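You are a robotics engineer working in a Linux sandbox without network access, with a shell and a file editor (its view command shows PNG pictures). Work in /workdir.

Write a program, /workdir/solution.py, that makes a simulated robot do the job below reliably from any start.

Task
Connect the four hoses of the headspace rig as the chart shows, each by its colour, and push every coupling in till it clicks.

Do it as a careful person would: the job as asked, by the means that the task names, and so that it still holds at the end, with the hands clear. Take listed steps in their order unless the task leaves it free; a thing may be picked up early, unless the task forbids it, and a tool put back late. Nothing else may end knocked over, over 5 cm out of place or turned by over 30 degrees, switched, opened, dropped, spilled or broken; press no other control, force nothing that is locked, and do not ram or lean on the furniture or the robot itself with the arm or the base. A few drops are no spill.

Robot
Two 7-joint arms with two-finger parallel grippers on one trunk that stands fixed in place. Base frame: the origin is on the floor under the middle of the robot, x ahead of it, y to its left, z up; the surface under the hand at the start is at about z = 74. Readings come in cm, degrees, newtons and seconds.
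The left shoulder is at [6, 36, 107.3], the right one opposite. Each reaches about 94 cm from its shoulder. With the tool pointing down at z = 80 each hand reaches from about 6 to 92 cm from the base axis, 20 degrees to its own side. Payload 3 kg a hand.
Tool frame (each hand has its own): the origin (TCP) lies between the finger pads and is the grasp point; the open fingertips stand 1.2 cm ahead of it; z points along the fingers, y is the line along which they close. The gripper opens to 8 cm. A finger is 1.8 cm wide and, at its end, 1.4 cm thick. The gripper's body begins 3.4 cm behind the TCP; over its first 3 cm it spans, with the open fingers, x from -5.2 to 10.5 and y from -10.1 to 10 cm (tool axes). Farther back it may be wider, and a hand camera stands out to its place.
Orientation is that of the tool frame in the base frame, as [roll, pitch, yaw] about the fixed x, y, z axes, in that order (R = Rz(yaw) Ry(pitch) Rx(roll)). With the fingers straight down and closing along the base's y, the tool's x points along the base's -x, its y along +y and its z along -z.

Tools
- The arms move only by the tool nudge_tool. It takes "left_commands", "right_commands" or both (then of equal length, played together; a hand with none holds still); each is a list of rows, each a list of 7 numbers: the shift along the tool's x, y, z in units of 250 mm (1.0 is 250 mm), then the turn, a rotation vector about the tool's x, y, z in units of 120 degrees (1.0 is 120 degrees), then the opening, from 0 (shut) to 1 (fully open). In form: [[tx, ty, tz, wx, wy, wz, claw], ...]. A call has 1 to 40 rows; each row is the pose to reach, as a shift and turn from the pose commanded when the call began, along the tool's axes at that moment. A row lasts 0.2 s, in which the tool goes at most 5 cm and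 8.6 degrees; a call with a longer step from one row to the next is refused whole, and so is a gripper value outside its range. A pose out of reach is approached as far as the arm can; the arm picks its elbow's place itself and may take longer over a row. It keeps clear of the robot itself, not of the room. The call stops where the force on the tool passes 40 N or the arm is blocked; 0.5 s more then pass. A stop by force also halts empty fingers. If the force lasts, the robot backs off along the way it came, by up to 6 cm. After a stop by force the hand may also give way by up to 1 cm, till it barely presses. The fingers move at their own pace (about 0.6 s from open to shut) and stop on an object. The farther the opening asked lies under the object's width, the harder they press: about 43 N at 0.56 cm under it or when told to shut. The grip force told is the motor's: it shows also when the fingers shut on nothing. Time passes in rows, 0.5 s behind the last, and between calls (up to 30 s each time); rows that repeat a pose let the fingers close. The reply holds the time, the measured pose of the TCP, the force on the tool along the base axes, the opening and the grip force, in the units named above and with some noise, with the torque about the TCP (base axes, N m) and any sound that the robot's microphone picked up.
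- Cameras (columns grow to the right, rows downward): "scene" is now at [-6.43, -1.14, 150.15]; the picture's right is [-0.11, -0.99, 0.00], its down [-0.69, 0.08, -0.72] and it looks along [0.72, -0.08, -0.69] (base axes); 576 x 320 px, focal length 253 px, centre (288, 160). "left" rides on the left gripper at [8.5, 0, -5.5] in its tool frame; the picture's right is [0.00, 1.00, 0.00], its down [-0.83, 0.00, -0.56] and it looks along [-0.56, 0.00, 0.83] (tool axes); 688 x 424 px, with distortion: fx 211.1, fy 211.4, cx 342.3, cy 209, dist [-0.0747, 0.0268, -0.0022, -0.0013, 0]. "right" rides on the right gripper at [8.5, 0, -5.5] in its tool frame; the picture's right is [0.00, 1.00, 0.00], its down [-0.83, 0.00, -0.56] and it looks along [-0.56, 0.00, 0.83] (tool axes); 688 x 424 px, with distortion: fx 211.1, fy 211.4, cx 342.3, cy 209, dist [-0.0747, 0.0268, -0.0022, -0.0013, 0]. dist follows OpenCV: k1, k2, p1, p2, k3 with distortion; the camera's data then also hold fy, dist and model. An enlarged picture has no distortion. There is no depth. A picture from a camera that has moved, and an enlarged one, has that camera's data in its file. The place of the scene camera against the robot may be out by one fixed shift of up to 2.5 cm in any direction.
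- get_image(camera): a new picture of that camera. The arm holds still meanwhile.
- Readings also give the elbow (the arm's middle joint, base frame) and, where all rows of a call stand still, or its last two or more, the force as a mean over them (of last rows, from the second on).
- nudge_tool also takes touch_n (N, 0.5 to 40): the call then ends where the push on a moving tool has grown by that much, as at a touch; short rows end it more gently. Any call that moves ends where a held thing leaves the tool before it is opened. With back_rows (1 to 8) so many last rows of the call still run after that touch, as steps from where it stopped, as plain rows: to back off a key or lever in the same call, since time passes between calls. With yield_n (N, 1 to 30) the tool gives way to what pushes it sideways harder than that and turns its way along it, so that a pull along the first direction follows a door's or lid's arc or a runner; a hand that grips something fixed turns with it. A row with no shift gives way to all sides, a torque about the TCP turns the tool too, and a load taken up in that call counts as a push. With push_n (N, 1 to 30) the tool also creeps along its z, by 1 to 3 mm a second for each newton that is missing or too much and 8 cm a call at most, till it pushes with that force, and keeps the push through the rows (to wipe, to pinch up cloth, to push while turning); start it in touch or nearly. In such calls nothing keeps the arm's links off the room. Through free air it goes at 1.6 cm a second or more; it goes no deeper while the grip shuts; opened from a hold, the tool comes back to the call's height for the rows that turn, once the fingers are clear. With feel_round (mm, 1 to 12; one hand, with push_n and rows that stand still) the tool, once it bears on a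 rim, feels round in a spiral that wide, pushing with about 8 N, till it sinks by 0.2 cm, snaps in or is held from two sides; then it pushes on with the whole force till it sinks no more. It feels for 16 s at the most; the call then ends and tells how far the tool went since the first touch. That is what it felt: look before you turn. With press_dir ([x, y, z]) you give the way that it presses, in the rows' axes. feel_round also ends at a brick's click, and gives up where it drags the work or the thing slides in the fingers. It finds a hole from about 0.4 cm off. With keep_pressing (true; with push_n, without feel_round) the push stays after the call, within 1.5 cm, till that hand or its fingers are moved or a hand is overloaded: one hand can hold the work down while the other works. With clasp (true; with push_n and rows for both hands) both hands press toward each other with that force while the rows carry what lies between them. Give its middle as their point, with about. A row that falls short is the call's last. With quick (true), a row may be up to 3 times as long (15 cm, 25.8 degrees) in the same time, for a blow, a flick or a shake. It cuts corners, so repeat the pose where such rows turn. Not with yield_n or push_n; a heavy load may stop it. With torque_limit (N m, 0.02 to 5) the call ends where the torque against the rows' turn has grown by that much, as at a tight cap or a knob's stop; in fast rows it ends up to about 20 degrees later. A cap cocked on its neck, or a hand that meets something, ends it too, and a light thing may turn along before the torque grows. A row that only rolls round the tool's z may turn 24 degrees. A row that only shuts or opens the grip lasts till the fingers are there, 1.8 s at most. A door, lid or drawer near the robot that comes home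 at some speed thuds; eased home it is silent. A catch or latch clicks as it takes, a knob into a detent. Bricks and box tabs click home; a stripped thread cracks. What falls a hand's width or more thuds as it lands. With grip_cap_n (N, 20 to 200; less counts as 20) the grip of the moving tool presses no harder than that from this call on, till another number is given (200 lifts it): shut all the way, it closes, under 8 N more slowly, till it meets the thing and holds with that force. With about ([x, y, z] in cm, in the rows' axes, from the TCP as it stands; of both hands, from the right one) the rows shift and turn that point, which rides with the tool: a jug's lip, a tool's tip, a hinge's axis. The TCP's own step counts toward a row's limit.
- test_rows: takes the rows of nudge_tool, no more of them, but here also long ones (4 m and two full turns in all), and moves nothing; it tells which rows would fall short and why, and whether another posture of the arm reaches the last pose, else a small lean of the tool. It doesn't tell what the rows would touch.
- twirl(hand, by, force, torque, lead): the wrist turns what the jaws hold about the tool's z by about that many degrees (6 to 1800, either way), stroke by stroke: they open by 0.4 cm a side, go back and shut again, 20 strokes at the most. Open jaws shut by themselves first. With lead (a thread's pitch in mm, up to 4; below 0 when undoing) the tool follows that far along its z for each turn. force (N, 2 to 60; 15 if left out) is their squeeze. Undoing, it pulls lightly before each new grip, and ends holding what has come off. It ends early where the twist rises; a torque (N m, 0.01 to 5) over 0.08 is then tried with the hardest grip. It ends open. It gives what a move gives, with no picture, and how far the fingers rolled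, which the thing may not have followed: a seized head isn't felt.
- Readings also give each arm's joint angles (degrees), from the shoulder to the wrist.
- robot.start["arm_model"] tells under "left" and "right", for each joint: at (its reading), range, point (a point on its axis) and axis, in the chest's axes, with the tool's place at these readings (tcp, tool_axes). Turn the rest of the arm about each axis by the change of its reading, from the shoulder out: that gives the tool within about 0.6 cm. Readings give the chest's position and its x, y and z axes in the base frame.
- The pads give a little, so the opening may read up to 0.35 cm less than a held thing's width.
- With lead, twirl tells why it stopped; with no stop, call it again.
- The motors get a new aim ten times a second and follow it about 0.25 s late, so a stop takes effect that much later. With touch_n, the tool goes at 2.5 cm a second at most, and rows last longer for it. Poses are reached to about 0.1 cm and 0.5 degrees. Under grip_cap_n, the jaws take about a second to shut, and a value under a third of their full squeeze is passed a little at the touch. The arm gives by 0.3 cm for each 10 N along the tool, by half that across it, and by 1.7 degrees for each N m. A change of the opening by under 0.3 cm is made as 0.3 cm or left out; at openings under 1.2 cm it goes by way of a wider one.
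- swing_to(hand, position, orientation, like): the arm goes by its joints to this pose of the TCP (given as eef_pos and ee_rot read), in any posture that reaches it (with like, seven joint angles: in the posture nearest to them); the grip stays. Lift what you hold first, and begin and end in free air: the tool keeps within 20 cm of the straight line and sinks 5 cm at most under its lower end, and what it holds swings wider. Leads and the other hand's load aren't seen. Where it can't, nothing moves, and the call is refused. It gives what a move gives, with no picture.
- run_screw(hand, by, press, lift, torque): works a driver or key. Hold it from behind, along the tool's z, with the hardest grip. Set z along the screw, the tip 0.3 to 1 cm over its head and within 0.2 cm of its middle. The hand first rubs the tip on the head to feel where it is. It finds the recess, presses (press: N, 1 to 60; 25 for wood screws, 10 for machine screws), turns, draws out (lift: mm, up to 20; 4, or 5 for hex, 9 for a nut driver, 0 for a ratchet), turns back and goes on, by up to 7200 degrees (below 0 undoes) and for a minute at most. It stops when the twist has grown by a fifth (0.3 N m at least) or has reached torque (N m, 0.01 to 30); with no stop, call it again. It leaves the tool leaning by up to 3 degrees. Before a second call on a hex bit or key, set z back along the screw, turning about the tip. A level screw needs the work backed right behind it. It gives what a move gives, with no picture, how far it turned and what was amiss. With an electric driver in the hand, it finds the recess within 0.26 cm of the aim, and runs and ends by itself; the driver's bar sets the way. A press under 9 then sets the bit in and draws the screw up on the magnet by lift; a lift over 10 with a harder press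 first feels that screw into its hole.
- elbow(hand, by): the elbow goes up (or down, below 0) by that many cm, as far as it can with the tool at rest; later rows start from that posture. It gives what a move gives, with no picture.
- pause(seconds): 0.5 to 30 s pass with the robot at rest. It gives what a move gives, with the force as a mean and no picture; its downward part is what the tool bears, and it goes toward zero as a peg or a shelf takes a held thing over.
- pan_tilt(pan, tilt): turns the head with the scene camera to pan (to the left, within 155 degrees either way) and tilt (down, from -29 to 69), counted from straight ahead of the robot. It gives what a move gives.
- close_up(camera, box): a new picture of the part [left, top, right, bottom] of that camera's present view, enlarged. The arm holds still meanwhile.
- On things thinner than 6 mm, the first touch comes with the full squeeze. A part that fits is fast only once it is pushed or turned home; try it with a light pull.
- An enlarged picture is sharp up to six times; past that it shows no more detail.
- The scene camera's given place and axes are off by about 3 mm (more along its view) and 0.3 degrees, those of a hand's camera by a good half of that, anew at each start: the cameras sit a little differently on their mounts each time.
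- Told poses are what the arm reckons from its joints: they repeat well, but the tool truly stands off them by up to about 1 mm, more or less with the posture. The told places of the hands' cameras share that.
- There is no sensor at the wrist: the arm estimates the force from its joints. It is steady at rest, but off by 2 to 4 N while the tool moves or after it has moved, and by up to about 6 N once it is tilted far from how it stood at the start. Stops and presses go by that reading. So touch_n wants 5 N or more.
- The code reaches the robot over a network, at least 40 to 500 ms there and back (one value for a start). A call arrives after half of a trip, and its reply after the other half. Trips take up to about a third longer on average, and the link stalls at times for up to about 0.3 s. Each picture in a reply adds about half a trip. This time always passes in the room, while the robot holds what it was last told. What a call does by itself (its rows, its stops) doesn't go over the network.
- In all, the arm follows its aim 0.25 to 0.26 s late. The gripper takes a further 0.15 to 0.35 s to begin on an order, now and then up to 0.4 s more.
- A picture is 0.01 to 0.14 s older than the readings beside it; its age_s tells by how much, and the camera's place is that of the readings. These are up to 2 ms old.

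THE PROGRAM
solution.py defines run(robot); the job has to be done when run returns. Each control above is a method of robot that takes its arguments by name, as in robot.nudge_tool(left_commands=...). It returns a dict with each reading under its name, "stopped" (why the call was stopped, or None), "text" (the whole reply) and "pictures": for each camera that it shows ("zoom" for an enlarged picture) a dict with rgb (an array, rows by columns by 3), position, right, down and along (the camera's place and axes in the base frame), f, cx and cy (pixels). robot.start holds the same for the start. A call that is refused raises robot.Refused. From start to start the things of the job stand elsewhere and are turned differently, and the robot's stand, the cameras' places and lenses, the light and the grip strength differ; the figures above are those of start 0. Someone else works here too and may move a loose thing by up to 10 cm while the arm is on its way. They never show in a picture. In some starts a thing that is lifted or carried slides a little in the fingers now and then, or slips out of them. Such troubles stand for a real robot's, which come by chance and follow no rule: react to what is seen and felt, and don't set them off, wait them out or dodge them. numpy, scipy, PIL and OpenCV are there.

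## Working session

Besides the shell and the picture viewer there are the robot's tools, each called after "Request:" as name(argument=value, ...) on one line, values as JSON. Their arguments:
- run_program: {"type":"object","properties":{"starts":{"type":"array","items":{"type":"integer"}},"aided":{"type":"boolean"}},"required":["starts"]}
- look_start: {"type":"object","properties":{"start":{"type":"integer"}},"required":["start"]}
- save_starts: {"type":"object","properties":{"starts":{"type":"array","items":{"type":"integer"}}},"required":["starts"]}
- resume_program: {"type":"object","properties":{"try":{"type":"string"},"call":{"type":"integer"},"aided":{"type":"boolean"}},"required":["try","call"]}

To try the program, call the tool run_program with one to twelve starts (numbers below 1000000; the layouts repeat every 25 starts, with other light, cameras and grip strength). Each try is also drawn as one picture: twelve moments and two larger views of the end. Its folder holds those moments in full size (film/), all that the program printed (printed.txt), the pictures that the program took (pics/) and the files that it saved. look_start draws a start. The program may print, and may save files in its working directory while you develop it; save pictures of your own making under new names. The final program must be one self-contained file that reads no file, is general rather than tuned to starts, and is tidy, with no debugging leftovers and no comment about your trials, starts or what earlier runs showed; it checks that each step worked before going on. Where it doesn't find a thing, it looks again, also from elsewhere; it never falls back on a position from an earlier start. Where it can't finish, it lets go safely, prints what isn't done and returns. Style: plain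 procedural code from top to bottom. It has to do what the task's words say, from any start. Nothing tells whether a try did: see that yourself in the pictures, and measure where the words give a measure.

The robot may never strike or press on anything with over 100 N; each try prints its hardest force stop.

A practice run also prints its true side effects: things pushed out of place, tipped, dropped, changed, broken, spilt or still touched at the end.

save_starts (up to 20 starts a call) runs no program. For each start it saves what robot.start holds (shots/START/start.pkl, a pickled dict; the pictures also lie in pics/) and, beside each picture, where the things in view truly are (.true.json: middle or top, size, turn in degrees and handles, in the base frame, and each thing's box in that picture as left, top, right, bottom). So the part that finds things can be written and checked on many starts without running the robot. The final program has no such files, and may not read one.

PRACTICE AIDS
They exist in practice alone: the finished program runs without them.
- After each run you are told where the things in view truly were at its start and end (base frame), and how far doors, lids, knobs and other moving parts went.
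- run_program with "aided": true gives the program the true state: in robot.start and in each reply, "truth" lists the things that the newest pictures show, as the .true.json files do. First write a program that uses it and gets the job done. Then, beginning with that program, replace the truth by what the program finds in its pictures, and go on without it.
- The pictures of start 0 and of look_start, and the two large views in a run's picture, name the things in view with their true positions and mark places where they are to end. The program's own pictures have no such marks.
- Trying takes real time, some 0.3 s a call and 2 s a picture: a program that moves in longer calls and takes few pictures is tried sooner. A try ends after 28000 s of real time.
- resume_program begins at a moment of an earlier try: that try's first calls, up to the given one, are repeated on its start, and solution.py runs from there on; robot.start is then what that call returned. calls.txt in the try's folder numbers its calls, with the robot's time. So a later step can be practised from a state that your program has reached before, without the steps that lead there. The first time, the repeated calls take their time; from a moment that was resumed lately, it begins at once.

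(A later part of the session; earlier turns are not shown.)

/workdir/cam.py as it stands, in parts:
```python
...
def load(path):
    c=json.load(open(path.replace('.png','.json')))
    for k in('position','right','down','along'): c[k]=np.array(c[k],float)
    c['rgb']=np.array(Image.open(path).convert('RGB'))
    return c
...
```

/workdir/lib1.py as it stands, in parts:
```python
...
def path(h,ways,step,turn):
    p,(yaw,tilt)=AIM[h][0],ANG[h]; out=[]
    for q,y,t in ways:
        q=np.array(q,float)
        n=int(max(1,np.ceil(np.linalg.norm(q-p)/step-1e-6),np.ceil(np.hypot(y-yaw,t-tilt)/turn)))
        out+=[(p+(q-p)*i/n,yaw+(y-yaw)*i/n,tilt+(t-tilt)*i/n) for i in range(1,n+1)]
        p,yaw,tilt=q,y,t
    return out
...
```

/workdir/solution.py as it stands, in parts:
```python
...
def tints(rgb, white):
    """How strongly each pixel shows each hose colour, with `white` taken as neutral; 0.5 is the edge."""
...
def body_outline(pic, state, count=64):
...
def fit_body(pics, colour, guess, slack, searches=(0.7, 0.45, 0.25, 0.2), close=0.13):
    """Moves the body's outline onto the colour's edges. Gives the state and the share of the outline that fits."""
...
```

```bash
cd /workdir; R=runs/008_start1; awk '$1>215' $R/log.txt | grep -v "  push\|order\|inspect\| hand \|above" | cut -c1-150 | sed -n '1,75p'; ls -la --time-style=full-iso $R/log.txt $R/solution.py
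```

```text
 220.0 DONE 7
 225.8 survey g[ 66.  22. -13.]0.9/1.0 y[ 65.   4. -29.]0.8/1.0 g[ 68.  32. -10.]0.9/1.0 y[ 70.  13. -35.]0.7/1.0 under {('yellow', 'blue')}
 231.9 grasp port 6 {'at': array([63.85,  5.25, 75.6 ]), 'yaw': -30.73, 'opening': 3.0, 'fingers': 2.84, 'body': 2.99, 'score': 6.6, 'back': 1.05, 'tw
 241.5 port right 6 [ 76.21 -28.71  78.08] [ 75.94 -28.72  78.16]
 250.4 grip 1.39 [64.02  5.33 75.61] [-0.4 -1.6  1. ]
 252.0 held [ 1.58  0.08 -0.93 -0.4   0.54] 0.80 w 1.39 tcp [64.03  5.29 78.1 ] [([70.1, 13.3, 74.7], -30.0, 90), ([65.2, 4.6, 77.3], -31.0, 90)]
 270.2 held [ 1.73  0.02 -0.97 -0.81  1.87] 0.86 w 1.39 tcp [ 69.95 -28.84  79.16] [([64.6, -4.0, 74.7], 51.0, 90), ([71.3, -28.8, 78.3], 0.0, 90)]
 279.0 ['heard: snap']
 279.0 held [ 1.81  0.03 -0.74 -1.12 15.37] 0.86 w 1.39 tcp [ 72.96 -28.75  79.17] [([64.7, -4.3, 74.7], 56.0, 90), ([74.2, -28.7, 78.3], 0.0, 87)]
 283.4 DONE 6
 289.0 survey g[ 66.  22. -16.]0.9/1.0 g[ 68.  32. -12.]0.9/1.0 y[65. -4. 56.]0.9/1.0 under {('red', 'yellow')}
 295.7 grasp port 4 {'at': array([64.21, -5.23, 75.6 ]), 'yaw': 58.6, 'opening': 3.0, 'fingers': 2.83, 'body': 2.18, 'score': 6.6, 'back': 1.05, 'twis
 300.2 port right 4 [76.23 -7.32 78.07] [75.77 -7.33 78.2 ]
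 308.9 grip 1.39 [64.22 -5.23 75.61] [-0.7 -1.1  0.3]
 310.5 held [ 1.06  0.03 -0.86  0.73 -0.14] 0.89 w 1.39 tcp [64.2  -5.2  78.05] [([64.7, -4.4, 77.2], 60.0, 90), ([74.3, -28.7, 78.3], 0.0, 88)]
 317.8 held [ 1.05  0.08 -0.88  0.74  0.39] 0.91 w 1.39 tcp [70.4  -7.46 79.  ] [([71.4, -7.4, 78.2], 1.0, 90), ([74.3, -28.7, 78.2], 0.0, 89)]
 325.9 ['heard: snap']
 325.9 held [ 1.17  0.06 -0.75  0.56 10.34] 0.73 w 1.39 tcp [73.3  -7.36 79.07] [([74.3, -7.3, 78.2], 0.0, 89), ([74.3, -28.7, 78.2], -1.0, 89)]
 330.5 DONE 4
 336.5 survey g[ 66.  22. -13.]0.9/1.0 g[ 68.  32. -10.]0.9/1.0 under {('red', 'yellow')}
 341.3 grasp port 3 {'at': array([65.04, 22.31, 75.6 ]), 'yaw': -12.42, 'opening': 3.0, 'fingers': -0.35, 'body': 2.84, 'score': 2.1, 'back': 1.05, 't
 346.4 port left 3 [75.6  -1.72 78.5 ] [75.73 -1.72 78.47]
 353.5 STOP left stopped in row 9 (left hand): the force on the tool changed by as much as was asked; the commanded pose now lies on the row's line, a
 355.1 grip 1.39 [65.05 22.42 76.02] [ 1.9 -0.1  4.1]
 356.6 held [  0.99   0.09  -1.41   0.02 -14.51] 0.73 w 1.39 tcp [65.   22.38 78.42] [([68.3, 31.9, 74.7], -12.0, 90), ([66.2, 22.2, 77.2], -11.0, 91)
 370.4 held [ 1.38  0.09 -1.06  1.05  6.18] 0.77 w 1.36 tcp [69.78 -1.84 79.55] [([67.8, 16.4, 74.8], 17.0, 88), ([71.0, -1.8, 78.3], 1.0, 91)]
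 380.4 ['heard: snap']
 380.4 held [ 1.16  0.07 -0.9   1.18 11.37] 0.80 w 1.36 tcp [73.26 -1.84 79.66] [([67.9, 16.3, 74.8], 22.0, 87), ([74.3, -1.8, 78.3], 1.0, 86)]
 385.4 DONE 3
 391.0 survey g[68. 16. 23.]0.9/1.0 under {('red', 'yellow'), ('blue', 'green')}
 395.8 grasp port 1 {'at': array([66.84, 15.95, 75.6 ]), 'yaw': 19.96, 'opening': 3.0, 'fingers': 2.85, 'body': 1.15, 'score': 6.6, 'back': 1.05, 'twi
 399.6 port left 1 [75.66 19.68 78.47] [75.56 19.68 78.5 ]
 407.1 grip 1.39 [66.77 15.88 75.55] [-0.8 -1.3  0.6]
 408.7 held [ 2.18  0.08 -0.99  0.37 -4.22] 0.70 w 1.39 tcp [66.85 15.82 78.09] [([68.0, 16.3, 77.4], 19.0, 87), ([74.3, -1.8, 78.3], 1.0, 87)]
 414.7 held [ 2.39  0.16 -1.02  2.82 -2.93] 0.81 w 1.39 tcp [68.72 19.56 79.37] [([70.0, 19.6, 78.6], 0.0, 87), ([74.3, -1.7, 78.3], 1.0, 88)]
 427.7 held [ 2.42  0.14 -1.05  3.59 -2.94] 0.80 w 1.39 tcp [68.62 19.45 79.4 ] [([69.9, 19.5, 78.7], 0.0, 90), ([74.3, -1.7, 78.2], 0.0, 89)]
 440.9 held [ 2.34  0.15 -1.02  3.59 -3.31] 0.84 w 1.39 tcp [68.63 19.52 79.63] [([69.9, 19.6, 78.9], 0.0, 91), ([74.3, -1.7, 78.2], -1.0, 90)]
 454.2 held [ 2.39  0.16 -1.01  3.95 -2.25] 0.69 w 1.39 tcp [68.66 19.46 79.12] [([69.9, 19.5, 78.4], 1.0, 89), ([74.3, -1.7, 78.2], -1.0, 90)]
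 467.6 held [ 2.48  0.17 -1.    3.55 -1.8 ] 0.73 w 1.39 tcp [68.66 19.64 79.43] [([69.9, 19.7, 78.7], 0.0, 85), ([74.3, -1.7, 78.2], -1.0, 91)]
 492.8 FAILED 1
 498.5 survey g[68. 16. 23.]0.9/1.0 under {('red', 'yellow'), ('blue', 'green')}
 503.4 grasp port 1 {'at': array([66.95, 15.93, 75.6 ]), 'yaw': 18.89, 'opening': 3.34, 'fingers': 2.87, 'body': 1.24, 'score': 6.2, 'back': 1.05, 'tw
 511.9 grip 1.39 [66.91 15.75 75.57] [-1.2 -0.8  0.1]
 513.5 held [ 2.26  0.01 -0.95  1.14 -2.71] 0.59 w 1.39 tcp [66.94 15.8  78.09] [([68.1, 16.2, 77.4], 19.0, 86), ([74.3, -1.7, 78.2], -1.0, 91)]
 519.7 held [ 2.37  0.17 -0.94  3.51 -2.45] 0.80 w 1.39 tcp [68.74 19.61 79.29] [([70.0, 19.7, 78.6], 1.0, 86), ([74.3, -1.7, 78.1], -1.0, 91)]
 532.7 held [ 2.4   0.17 -0.98  3.79 -2.19] 0.80 w 1.39 tcp [68.6  19.43 79.36] [([69.9, 19.5, 78.7], 0.0, 88), ([74.3, -1.7, 78.1], -2.0, 92)]
 545.9 held [ 2.43  0.16 -0.98  3.71 -2.32] 0.78 w 1.39 tcp [68.64 19.51 79.63] [([69.9, 19.6, 78.9], 0.0, 88), ([74.3, -1.6, 78.1], -2.0, 92)]
 559.1 held [ 2.44  0.19 -0.94  3.9  -1.45] 0.69 w 1.39 tcp [68.58 19.43 79.16] [([69.8, 19.5, 78.5], 1.0, 87), ([74.3, -1.6, 78.1], -2.0, 92)]
 572.5 held [ 2.46  0.16 -0.91  3.4  -1.29] 0.77 w 1.39 tcp [68.64 19.58 79.39] [([69.9, 19.7, 78.6], 1.0, 83), ([74.3, -1.6, 78.1], -2.0, 92)]
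 598.2 FAILED 1
 603.7 survey g[68. 16. 24.]0.9/1.0 under {('red', 'yellow'), ('blue', 'green')}
 608.6 grasp port 1 {'at': array([67.09, 15.86, 75.6 ]), 'yaw': 15.71, 'opening': 3.34, 'fingers': 2.81, 'body': 1.59, 'score': 6.2, 'back': 1.05, 'tw
 617.1 grip 1.39 [67.02 15.87 75.56] [-0.4 -0.3  0.3]
 618.7 held [ 2.06  0.07 -0.96  0.82 -3.29] 0.67 w 1.39 tcp [67.07 15.84 78.09] [([68.2, 16.2, 77.3], 16.0, 86), ([74.3, -1.6, 78.1], -2.0, 92)]
 624.8 held [ 2.15  0.12 -0.98  2.2  -3.18] 0.81 w 1.39 tcp [68.94 19.6  79.34] [([70.1, 19.7, 78.6], 0.0, 86), ([74.3, -1.7, 78.1], -2.0, 92)]
 638.1 held [ 2.22  0.18 -0.97  3.56 -2.96] 0.78 w 1.39 tcp [68.88 19.49 79.35] [([70.1, 19.6, 78.7], 0.0, 90), ([74.3, -1.6, 78.1], -2.0, 92)]
 651.3 held [ 2.16  0.17 -1.01  3.63 -3.06] 0.81 w 1.39 tcp [68.81 19.46 79.53] [([70.0, 19.5, 78.8], 0.0, 89), ([74.3, -1.6, 78.1], -2.0, 92)]
 664.6 held [ 2.29  0.13 -0.98  3.06 -1.92] 0.77 w 1.39 tcp [68.84 19.48 79.12] [([70.0, 19.6, 78.4], 1.0, 88), ([74.3, -1.6, 78.1], -2.0, 92)]
 677.8 held [ 2.19  0.16 -0.93  3.24 -2.82] 0.77 w 1.39 tcp [68.72 19.69 79.38] [([69.9, 19.8, 78.6], 1.0, 85), ([74.3, -1.6, 78.1], -2.0, 92)]
 703.4 FAILED 1
 708.8 survey g[68. 16. 20.]0.9/1.0 under {('red', 'yellow'), ('blue', 'green')}
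 713.6 grasp port 1 {'at': array([67.08, 15.91, 75.6 ]), 'yaw': 20.6, 'opening': 3.0, 'fingers': 2.84, 'body': 0.85, 'score': 6.6, 'back': 1.05, 'twis
 721.9 grip 1.39 [67.07 15.78 75.59] [-0.1 -1.   0.4]
 723.5 held [ 2.21  0.07 -1.02  1.79 -3.11] 0.72 w 1.39 tcp [67.07 15.79 78.1 ] [([68.2, 16.3, 77.3], 21.0, 87), ([74.3, -1.7, 78.1], -2.0, 92)]
 729.5 held [ 2.43  0.12 -1.03  2.74 -2.36] 0.78 w 1.39 tcp [68.76 19.57 79.31] [([70.0, 19.6, 78.5], 1.0, 86), ([74.3, -1.7, 78.1], -2.0, 92)]
 742.6 held [ 2.4   0.17 -1.05  3.42 -2.53] 0.78 w 1.39 tcp [68.63 19.5  79.46] [([69.9, 19.6, 78.7], 0.0, 89), ([74.3, -1.6, 78.1], -2.0, 92)]
 756.0 held [ 2.48  0.15 -1.09  3.47 -2.2 ] 0.81 w 1.39 tcp [68.55 19.5  79.68] [([69.8, 19.6, 79.0], 1.0, 89), ([74.3, -1.6, 78.1], -2.0, 92)]
 769.1 held [ 2.42  0.12 -1.01  3.36 -1.5 ] 0.81 w 1.39 tcp [68.53 19.45 79.31] [([69.8, 19.5, 78.6], 1.0, 87), ([74.3, -1.6, 78.1], -2.0, 92)]
 782.4 held [ 2.44  0.16 -1.    3.04 -1.66] 0.70 w 1.39 tcp [68.59 19.66 79.45] [([69.8, 19.7, 78.6], 0.0, 84), ([74.3, -1.6, 78.1], -2.0, 92)]
 808.2 FAILED 1
 813.8 survey g[68. 16. 23.]0.9/1.0 under {('red', 'yellow'), ('blue', 'green')}
 818.5 grasp port 1 {'at': array([67.18, 15.88, 75.6 ]), 'yaw': 20.72, 'opening': 3.0, 'fingers': 2.84, 'body': 0.79, 'score': 6.6, 'back': 1.05, 'twi
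 826.9 grip 1.39 [67.15 15.8  75.57] [-0.9  0.3  0.1]
 828.5 held [ 1.69  0.01 -0.81 -0.63 -4.67] 0.70 w 1.39 tcp [67.12 15.86 78.04] [([68.2, 16.3, 77.4], 20.0, 86), ([74.3, -1.7, 78.1], -2.0, 92)]
 834.6 held [ 1.93  0.09 -0.9  -0.01 -3.67] 0.73 w 1.39 tcp [69.28 19.56 79.18] [([70.4, 19.6, 78.5], 0.0, 86), ([74.3, -1.7, 78.1], -2.0, 92)]
-rw-r--r-- 1 agent agent 44203 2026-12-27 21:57:56.411098996 +0000 runs/008_start1/log.txt
-rw-r--r-- 1 agent agent 43831 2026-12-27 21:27:28.680510117 +0000 runs/008_start1/solution.py
```

```bash
cd /workdir; cat > showheld.py <<'EOF'
import sys,pickle,glob,os
os.chdir('/workdir/tmp'); sys.path.insert(0,'/workdir')
import solution as S, numpy as np, cv2
os.chdir('/workdir')
tiles=[]
for f in sys.argv[1:]:
    pic,white=pickle.load(open(f,'rb')); colour=f.split('_')[-1][:-4]
    pic['tints']=S.tints(pic['rgb'],white)
    st,sh=S.fit_held(pic,colour) if hasattr(S,'fit_held') else S.fit_body([pic],colour,[1.05,0,-.85,0,0],[0.25,0.3,0.3,1.0,6.0],searches=(0.5,0.3,0.15,0.1),close=0.06)
    im=pic['rgb'].copy(); m=np.dstack([(pic['tints'][colour]*255).astype(np.uint8)]*3)
    if st is not None:
        for p in S.body_outline(pic,st)[0]:
            for I in(im,m): cv2.circle(I,tuple(int(v) for v in p),2,(255,0,255),-1)
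    print(f.split('/')[-1],st,round(sh,2))
    tiles.append(np.vstack([im[60:400,204:484],m[60:400,204:484]]))
cv2.imwrite('tmp/m.png',np.hstack(tiles)[...,::-1])
EOF
R=runs/008_start1; python3 showheld.py $R/d0039.9_held* $R/d0057.2_held* $R/d0161.8_held* $R/d0270.2_held* $R/d0356.6_held* $R/d0414.7_held*
```

```text
d0039.9_held_left_blue.pkl [ 1.89  0.16 -1.05  1.25 -4.27] 0.67
d0057.2_held_left_blue.pkl [ 1.46  0.08 -0.89  0.8  -5.22] 0.53
d0161.8_held_right_red.pkl [ 1.31  0.06 -1.   -0.22  1.32] 0.91
d0270.2_held_right_yellow.pkl [ 1.67  0.02 -0.96 -0.5   1.68] 0.86
d0356.6_held_left_green.pkl [ 0.92  0.1  -0.97  0.32  2.48] 0.52
d0414.7_held_left_green.pkl [ 2.2   0.11 -0.97  1.02 -3.63] 0.73
```

View /workdir/tmp/m.png

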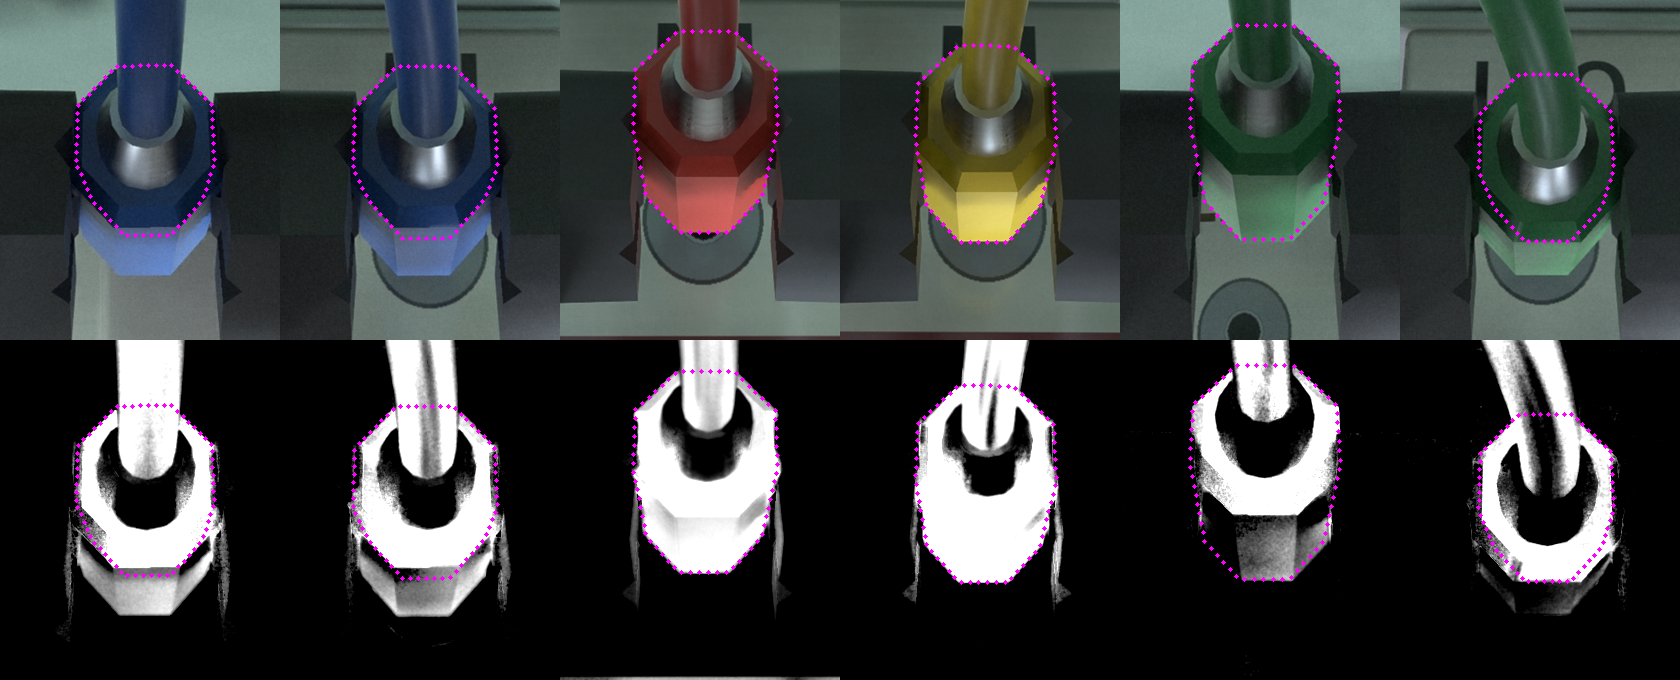

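```bash
cd /workdir && ls && ls runs && cat build.sh && cat src/a_head.py && cat src/b_vision.py
```

```text
build.sh
cam.py
lib0.py
lib1.py
mont.py
per.py
pics
runs
shots
showheld.py
solution.py
src
start0
t1.py
t2.py
t3.py
tmp
002_start1
003_start0
004_start0
005_start0
006_start0
007_start0
007_start12
007_start2
007_start28
007_start32
007_start5
007_start6
007_start9
008_start1
#!/bin/bash
cd /workdir
if [ "$1" = final ]; then cat src/*.py | grep -v '#DBG' > solution.py; else cat src/*.py > solution.py; fi
python3 -c "import ast;ast.parse(open('solution.py').read())" && wc -l solution.py
"""Connects the four hoses of the headspace rig as its chart shows. Units: cm, degrees, newtons."""
import itertools

import cv2
import numpy as np
from scipy.optimize import least_squares
from scipy.spatial.transform import Rotation
import pickle, time  #DBG
LOG = open("log.txt", "w")  #DBG
np.set_printoptions(precision=2, suppress=True, linewidth=200)  #DBG
def log(*a): print(f"{NOW.get('t', 0):6.1f}", *a, file=LOG, flush=True)  #DBG
def dump(tag, thing): pickle.dump(thing, open(f"d{NOW['t']:06.1f}_{tag}.pkl", "wb"))  #DBG
def bare(pic): return {k: v for k, v in pic.items() if k != "tints"}  #DBG
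def true_of(colour): return [(t["centre"], t["yaw"] + 90, t["tilt"]) for t in NOW.get("truth") or [] if t["name"] == colour + " hose coupling"]  #DBG

UP = np.array([0.0, 0.0, 1.0])
TABLE = 74.0
HANDS = {"left": 1, "right": -1}
COLOURS = ("blue", "green", "yellow", "red")
HUES = {"blue": (222, 28, 0.30), "green": (138, 32, 0.23), "yellow": (44, 18, 0.36), "red": (2, 18, 0.40)}  # hue, spread, saturation

RING_R = 0.978                           # radius of a port's grey disc
BODY_R, BODY_HALF, NOSE = 0.75, 1.6, 1.0  # a coupling: half width and half length of its body, length of its nose
TILT = 22.0                              # forward lean of the fingers; it keeps the hand off the things on the units
GRIP_BACK, GRIP_UP = 1.05, 0.85          # the TCP's place behind and above the middle of a held body
CARRY_Z = TABLE + 8.5
CELL = 0.1                               # grain of the table maps

NOW = {}     # latest readings
AIM = {}     # per hand: commanded position and rotation, its yaw and tilt, and the opening
WHITE = {}   # per hand camera: the table's colour
RIG = {}     # ports, their colours, the rig's axes, close measurements and the ports that are done


# ---------------------------------------------------------------- pictures

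def unit(v):
    return np.asarray(v, float) / np.linalg.norm(v, axis=-1, keepdims=True)


def lens(pic):
    matrix = np.array([[pic["f"], 0, pic["cx"]], [0, pic.get("fy", pic["f"]), pic["cy"]], [0, 0, 1.0]])
    dist = np.zeros(5) if pic.get("dist") is None else np.array(pic["dist"], float)
    return matrix, dist, np.array([pic["right"], pic["down"], pic["along"]], float)


def rays(pic, pixels):
    matrix, dist, axes = lens(pic)
    flat = cv2.undistortPoints(np.asarray(pixels, float).reshape(-1, 1, 2), matrix, dist)[:, 0]
    return unit(np.c_[flat, np.ones(len(flat))] @ axes)


def project(pic, points):
    matrix, (k1, k2, p1, p2, k3), axes = lens(pic)
    local = (np.asarray(points, float) - pic["position"]) @ axes.T
    depth = np.maximum(local[..., 2], 1e-3)
    x, y = local[..., 0] / depth, local[..., 1] / depth
    r2 = np.minimum(x * x + y * y, 9.0)
    gain = 1 + r2 * (k1 + r2 * (k2 + r2 * k3))
    u = x * gain + 2 * p1 * x * y + p2 * (r2 + 2 * x * x)
    v = y * gain + 2 * p2 * x * y + p1 * (r2 + 2 * y * y)
    return np.stack([matrix[0, 0] * u + matrix[0, 2], matrix[1, 1] * v + matrix[1, 2]], -1)


def sample(image, pixels, border=0):
    pixels = np.clip(pixels, -1e4, 1e4).astype(np.float32)
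    return cv2.remap(image, pixels[..., 0], pixels[..., 1], cv2.INTER_LINEAR, borderValue=border)


def find_rings(pic):
    """Ports in a picture (grey discs with a dark middle), placed in space by their known size."""
    grey = cv2.GaussianBlur(cv2.cvtColor(pic["rgb"], cv2.COLOR_RGB2GRAY).astype(np.float32), (0, 0), 0.8)
    turn = np.linspace(0, 2 * np.pi, 32, endpoint=False)
    circle = np.c_[np.cos(turn), np.sin(turn)]
    seen, found = [], []
    for level in np.geomspace(215, 30, 26):
        contours = cv2.findContours((grey < level).astype(np.uint8), cv2.RETR_LIST, cv2.CHAIN_APPROX_NONE)[0]
        for contour in contours:
            if not 24 <= len(contour) <= 600:
                continue
            middle, sides, angle = cv2.fitEllipse(contour)
            if min(sides) < 6 or min(sides) < 0.25 * max(sides) or any(np.hypot(*(m - middle)) < 4 for m in seen):
                continue
            c, s = np.cos(np.radians(angle)), np.sin(np.radians(angle))
            shape = np.diag(sides) @ [[c, s], [-s, c]] / 2
            radii = np.linalg.norm((contour[:, 0] - middle) @ np.linalg.inv(shape), axis=1)
            if radii.std() > 0.07:
                continue
            scales = np.linspace(0, 1.35, 55)
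            spokes = sample(grey, middle + scales[:, None, None] * (circle @ shape))
            hole, disc, face = spokes[:7].mean(), np.median(spokes[24:31]), np.median(spokes[50:])
            if hole >= 0.78 * disc or disc >= 0.85 * face or spokes[24:31].std() > 0.17 * disc:
                continue
            edge = 24.0 + np.clip(((disc + face) / 2 - spokes[24:]) / (0.3 * (face - disc)) + 0.5, 0, 1).sum(0) - 0.5
            rim = middle + (edge * scales[1])[:, None] * (circle @ shape)
            rim = rim[np.abs(edge - np.median(edge)) < 4]
            if len(rim) < 24:
                continue
            seen.append(np.array(middle))
            found.append(ring_place(pic, rim))
    return found


def ring_place(pic, rim):
    cone = rays(pic, rim)
    axis = unit(cone.mean(0))
    across = unit(np.cross(UP, axis))
    basis = np.array([across, np.cross(axis, across)])
    flat = 1000 * (cone @ basis.T) / (cone @ axis)[:, None]
    middle, sides, _ = cv2.fitEllipse(flat.astype(np.float32))
    ray = unit(axis + np.array(middle) @ basis / 1000)
    return {"from": np.array(pic["position"], float), "ray": ray, "at": pic["position"] + ray * 2000 * RING_R / max(sides)}


def meeting(a, b):
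    gap = b["from"] - a["from"]
    s, t = np.linalg.lstsq(np.c_[a["ray"], -b["ray"]], gap, rcond=None)[0]
    p, q = a["from"] + s * a["ray"], b["from"] + t * b["ray"]
    return (p + q) / 2, np.linalg.norm(p - q)


def fit_rig(rings):
    """The row of ports from rings seen from several places, ordered from the robot's left to its right."""
    points = []
    for i, a in enumerate(rings):
        for b in rings[:i]:
            if a["ray"] @ b["ray"] < 0.95:
                point, miss = meeting(a, b)
                if miss < 0.8 and all(np.linalg.norm(point - r["at"]) < 0.07 * np.linalg.norm(point - r["from"]) for r in (a, b)):
                    points.append(point)
    if len(points) < 4:
        return None
    points = np.array(points)
    points = points[np.abs(points[:, 2] - np.median(points[:, 2])) < 0.6]
    if len(points) < 4 or np.ptp(points[:, 1]) < 15:
        return None
    origin = np.median(points, axis=0)
    row = np.array([r["at"] for r in rings if abs(r["at"][2] - origin[2]) < 1.2])
    slope = least_squares(lambda v: v[0] * row[:, 1] + v[1] - row[:, 0], [0, origin[0]], loss="cauchy", f_scale=0.4).x[0]
    inward = unit([1, -slope, 0])
    side = np.cross(UP, inward)
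    origin = origin + inward * np.median((points - origin) @ inward)
    groups = []
    for ring in rings:
        reach = (origin - ring["from"]) @ inward / (ring["ray"] @ inward)
        point = ring["from"] + reach * ring["ray"]
        if abs(point[2] - origin[2]) < 0.7 and np.linalg.norm(point - ring["at"]) < 0.12 * reach:
            near = [g for g in groups if abs(g[0][0] - (point - origin) @ side) < 2]
            if not near:
                groups.append([])
            (near or groups)[-1].append(((point - origin) @ side, reach ** -4))
    places = sorted((np.average(np.array(g)[:, 0], weights=np.array(g)[:, 1]) for g in groups), reverse=True)
    return {"ports": np.array([origin + s * side for s in places]), "in": inward, "side": side}


def tints(rgb, white):
    """How strongly each pixel shows each hose colour, with `white` taken as neutral; 0.5 is the edge."""
    hsv = cv2.cvtColor(cv2.GaussianBlur(rgb.astype(np.float32), (0, 0), 0.6) / np.float32(white), cv2.COLOR_RGB2HSV)
    lit = np.clip((rgb.max(axis=2) - 22.0) / 20, 0, 1)
    out = {}
    for colour, (hue, spread, strength) in HUES.items():
        off = np.abs((hsv[..., 0] - hue + 180) % 360 - 180)
        out[colour] = (np.clip((hsv[..., 1] - strength) / strength + 0.5, 0, 1) * np.clip((spread - off) / 8 + 0.5, 0, 1) * lit).astype(np.float32)
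    return out


def table_colour(pic, ports, inward):
    spots = ports[:, None] - np.arange(4.0, 24.0)[:, None] * inward
    spots[..., 2] = TABLE
    shades = sample(pic["rgb"], project(pic, spots)).reshape(-1, 3)
    return np.median(shades[shades.min(axis=1) > 0], axis=0)


def heading(yaw, pitch=0.0):
    yaw, pitch = np.radians([yaw, pitch])
    return np.array([np.cos(yaw) * np.cos(pitch), np.sin(yaw) * np.cos(pitch), np.sin(pitch)])


def body_corners(state):
    """Corners of a coupling's eight-sided body; state is its middle, then its yaw and pitch."""
    axis = heading(*state[3:5])
    across = unit(np.cross(UP, axis))
    turn = np.radians(np.arange(22.5, 360, 45))[:, None]
    ring = (np.cos(turn) * across + np.sin(turn) * np.cross(axis, across)) / np.cos(np.pi / 8)
    return np.concatenate([state[:3] + axis * s * (BODY_HALF - 0.12 + cut) + ring * (BODY_R - cut) for s in (-1, 1) for cut in (0, 0.12)])


def body_outline(pic, state, count=64):
    hull = cv2.convexHull(project(pic, body_corners(state)).astype(np.float32))[:, 0].astype(float)
    edges = np.roll(hull, -1, axis=0) - hull
    lengths = np.linalg.norm(edges, axis=1) + 1e-9
    ends = np.cumsum(lengths)
    along = (np.arange(count) + 0.5) / count * ends[-1]
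    k = np.searchsorted(ends, along)
    points = hull[k] + edges[k] * (1 - (ends[k] - along) / lengths[k])[:, None]
    normals = edges[k][:, ::-1] * [1, -1] / lengths[k][:, None]
    return points, normals * np.sign(np.sum(normals * (points - hull.mean(0)), axis=1))[:, None]


def fit_body(pics, colour, guess, slack, searches=(0.7, 0.45, 0.25, 0.2), close=0.13):
    """Moves the body's outline onto the colour's edges. Gives the state and the share of the outline that fits."""
    guess = np.array(guess, float)
    state, share = guess.copy(), 0.0
    for search in searches:
        marks = []
        for pic in pics:
            scale = pic["f"] / max((state[:3] - pic["position"]) @ pic["along"], 1.0)
            points, normals = body_outline(pic, state)
            steps = np.linspace(-search, search, 41)
            lines = sample(pic["tints"][colour], points[:, None] + scale * steps[:, None] * normals[:, None], np.nan)
            drop = (lines[:, :-1] >= 0.5) & (lines[:, 1:] < 0.5)
            k = np.argmin(np.where(drop, np.abs(steps[:-1] + steps[1:]), 9), axis=1)
            i = np.flatnonzero(drop.any(axis=1))
            high, low = lines[i, k[i]], lines[i, k[i] + 1]
            shift = steps[k[i]] + (steps[1] - steps[0]) * (high - 0.5) / (high - low)
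            marks.append((pic, normals[i], np.sum(normals[i] * points[i], axis=1) + scale * shift, scale))

        def gaps(s):
            corners = body_corners(s)
            return np.concatenate([((normals @ project(pic, corners).T).max(axis=1) - reach) / scale for pic, normals, reach, scale in marks])

        def cost(s):
            g = gaps(s) / (0.25 * search)
            return np.r_[np.sign(g) * np.sqrt(np.log1p(g * g)), (s - guess) / slack]

        if sum(len(m[1]) for m in marks) < 12:
            return guess, 0.0
        state = least_squares(cost, state, x_scale=[1, 1, 1, 30, 30], max_nfev=12).x
        share = np.sum(np.abs(gaps(state)) < close) / (64 * len(pics))
    return state, share


def in_view(pic, point, margin=12):
    u, v = project(pic, point)
    rows, columns = pic["rgb"].shape[:2]
    return margin < u < columns - margin and margin < v < rows - margin


def tint_at(pics, colour, points):
    return np.max([sample(pic["tints"][colour], project(pic, points)) for pic in pics], axis=0)


def tail_score(pics, colour, state):
    """How much hose leaves the body at its rear."""
    axis = heading(*state[3:5])
    back, aside = np.meshgrid(np.linspace(2.8, 4.4, 9), np.linspace(-0.2, 0.2, 15), indexing="ij")
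    fan = state[:3] - back[..., None] * axis + (aside * (back - 1.5))[..., None] * unit(np.cross(UP, axis))
    hose = (tint_at(pics, colour, fan).max(axis=1) > 0.4).mean()
    ferrule = state[:3] - np.linspace(2.15, 2.4, 4)[None, :, None] * axis
    return hose - 0.5 * (tint_at(pics, colour, ferrule) > 0.5).mean()


def find_couplings(pics, colour, corner, size):
    """Couplings of one colour that lie within a rectangle of the table, as one camera's pictures show them."""
    cell = 0.1
    xs, ys = (corner[i] + np.arange(0, size[i], cell) for i in (0, 1))
    grid = np.stack(np.broadcast_arrays(xs[:, None], ys[None], TABLE + BODY_R), -1)
    mask = (tint_at(pics, colour, grid) > 0.5).astype(np.uint8)
    depth = cv2.distanceTransform(mask, cv2.DIST_L2, 5) * cell
    count, labels = cv2.connectedComponents((depth > 0.55).astype(np.uint8))
    found = []
    for label in range(1, count):
        spots = grid[labels == label]
        if not 25 < len(spots) < 900:
            continue
        parts = [spots]
        if len(spots) > 330:
            long = (spots - spots.mean(0)) @ np.linalg.svd(spots - spots.mean(0), full_matrices=False)[2][:2].T
            parts += [spots[s * long[:, k] > 0] for k in (0, 1) for s in (-1, 1)]
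        for part in parts:
            middle = part.mean(0)
            axis = np.linalg.svd(part - middle, full_matrices=False)[2][0]
            views = [p for p in pics if in_view(p, middle, 25)][:1]
            if views:
                state, share = fit_body(views, colour, [*middle, np.degrees(np.arctan2(axis[1], axis[0])), 0], [1.5, 1.5, 0.03, 60, 1])
                other = state * [1, 1, 1, 1, -1] + [0, 0, 0, 180, 0]
                tails = [tail_score(pics, colour, s) for s in (state, other)]
                state = state if tails[0] >= tails[1] else other
                state[3] = (state[3] + 180) % 360 - 180
                found.append({"colour": colour, "state": state, "share": share, "tail": max(tails), "sure": abs(tails[0] - tails[1]),
                              "steep": unit(views[0]["position"] - middle)[2]})
    kept = []
    for one in sorted(found, key=lambda c: -c["share"]):
        if one["share"] > 0.5 and all(np.linalg.norm(one["state"][:3] - c["state"][:3]) > 1.3 for c in kept):
            kept.append(one)
    return kept


def read_chart(pic):
    """The hose colour of each port, left to right, from the row of dots at the top of the chart's diagram."""
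    rgb = cv2.GaussianBlur(pic["rgb"], (0, 0), 0.8)
    grey = rgb.min(axis=2)
    for share in (0.75, 0.65, 0.85, 0.55):
        bright = cv2.morphologyEx((grey > share * np.percentile(grey, 90)).astype(np.uint8), cv2.MORPH_OPEN, np.ones((3, 3), np.uint8))
        for contour in sorted(cv2.findContours(bright, cv2.RETR_EXTERNAL, cv2.CHAIN_APPROX_SIMPLE)[0], key=cv2.contourArea)[::-1][:3]:
            board = cv2.erode(cv2.fillConvexPoly(np.zeros_like(bright), cv2.convexHull(contour), 1), np.ones((9, 9), np.uint8))
            if board.sum() < 4000:
                continue
            width = cv2.boundingRect(contour)[2]
            shown = tints(pic["rgb"], np.median(rgb[(board & bright) > 0], axis=0))
            dots = []
            for colour in COLOURS:
                ink = cv2.morphologyEx((shown[colour] > 0.7).astype(np.uint8) * board, cv2.MORPH_OPEN, np.ones((3, 3), np.uint8))
                v, u = np.nonzero(ink)
                for _ in range(2):
                    if len(v):
                        dots.append((u[0], v[0], colour))
                        apart = np.abs(u - u[0]) > 0.05 * width
                        v, u = v[apart], u[apart]
            if len(dots) == 8:
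                u, v, colours = zip(*sorted(dots))
                if np.abs(np.polyval(np.polyfit(u, v, 1), u) - v).max() < 0.02 * width and np.diff(u).min() > 0.04 * width:
                    return list(colours)
    return None
```

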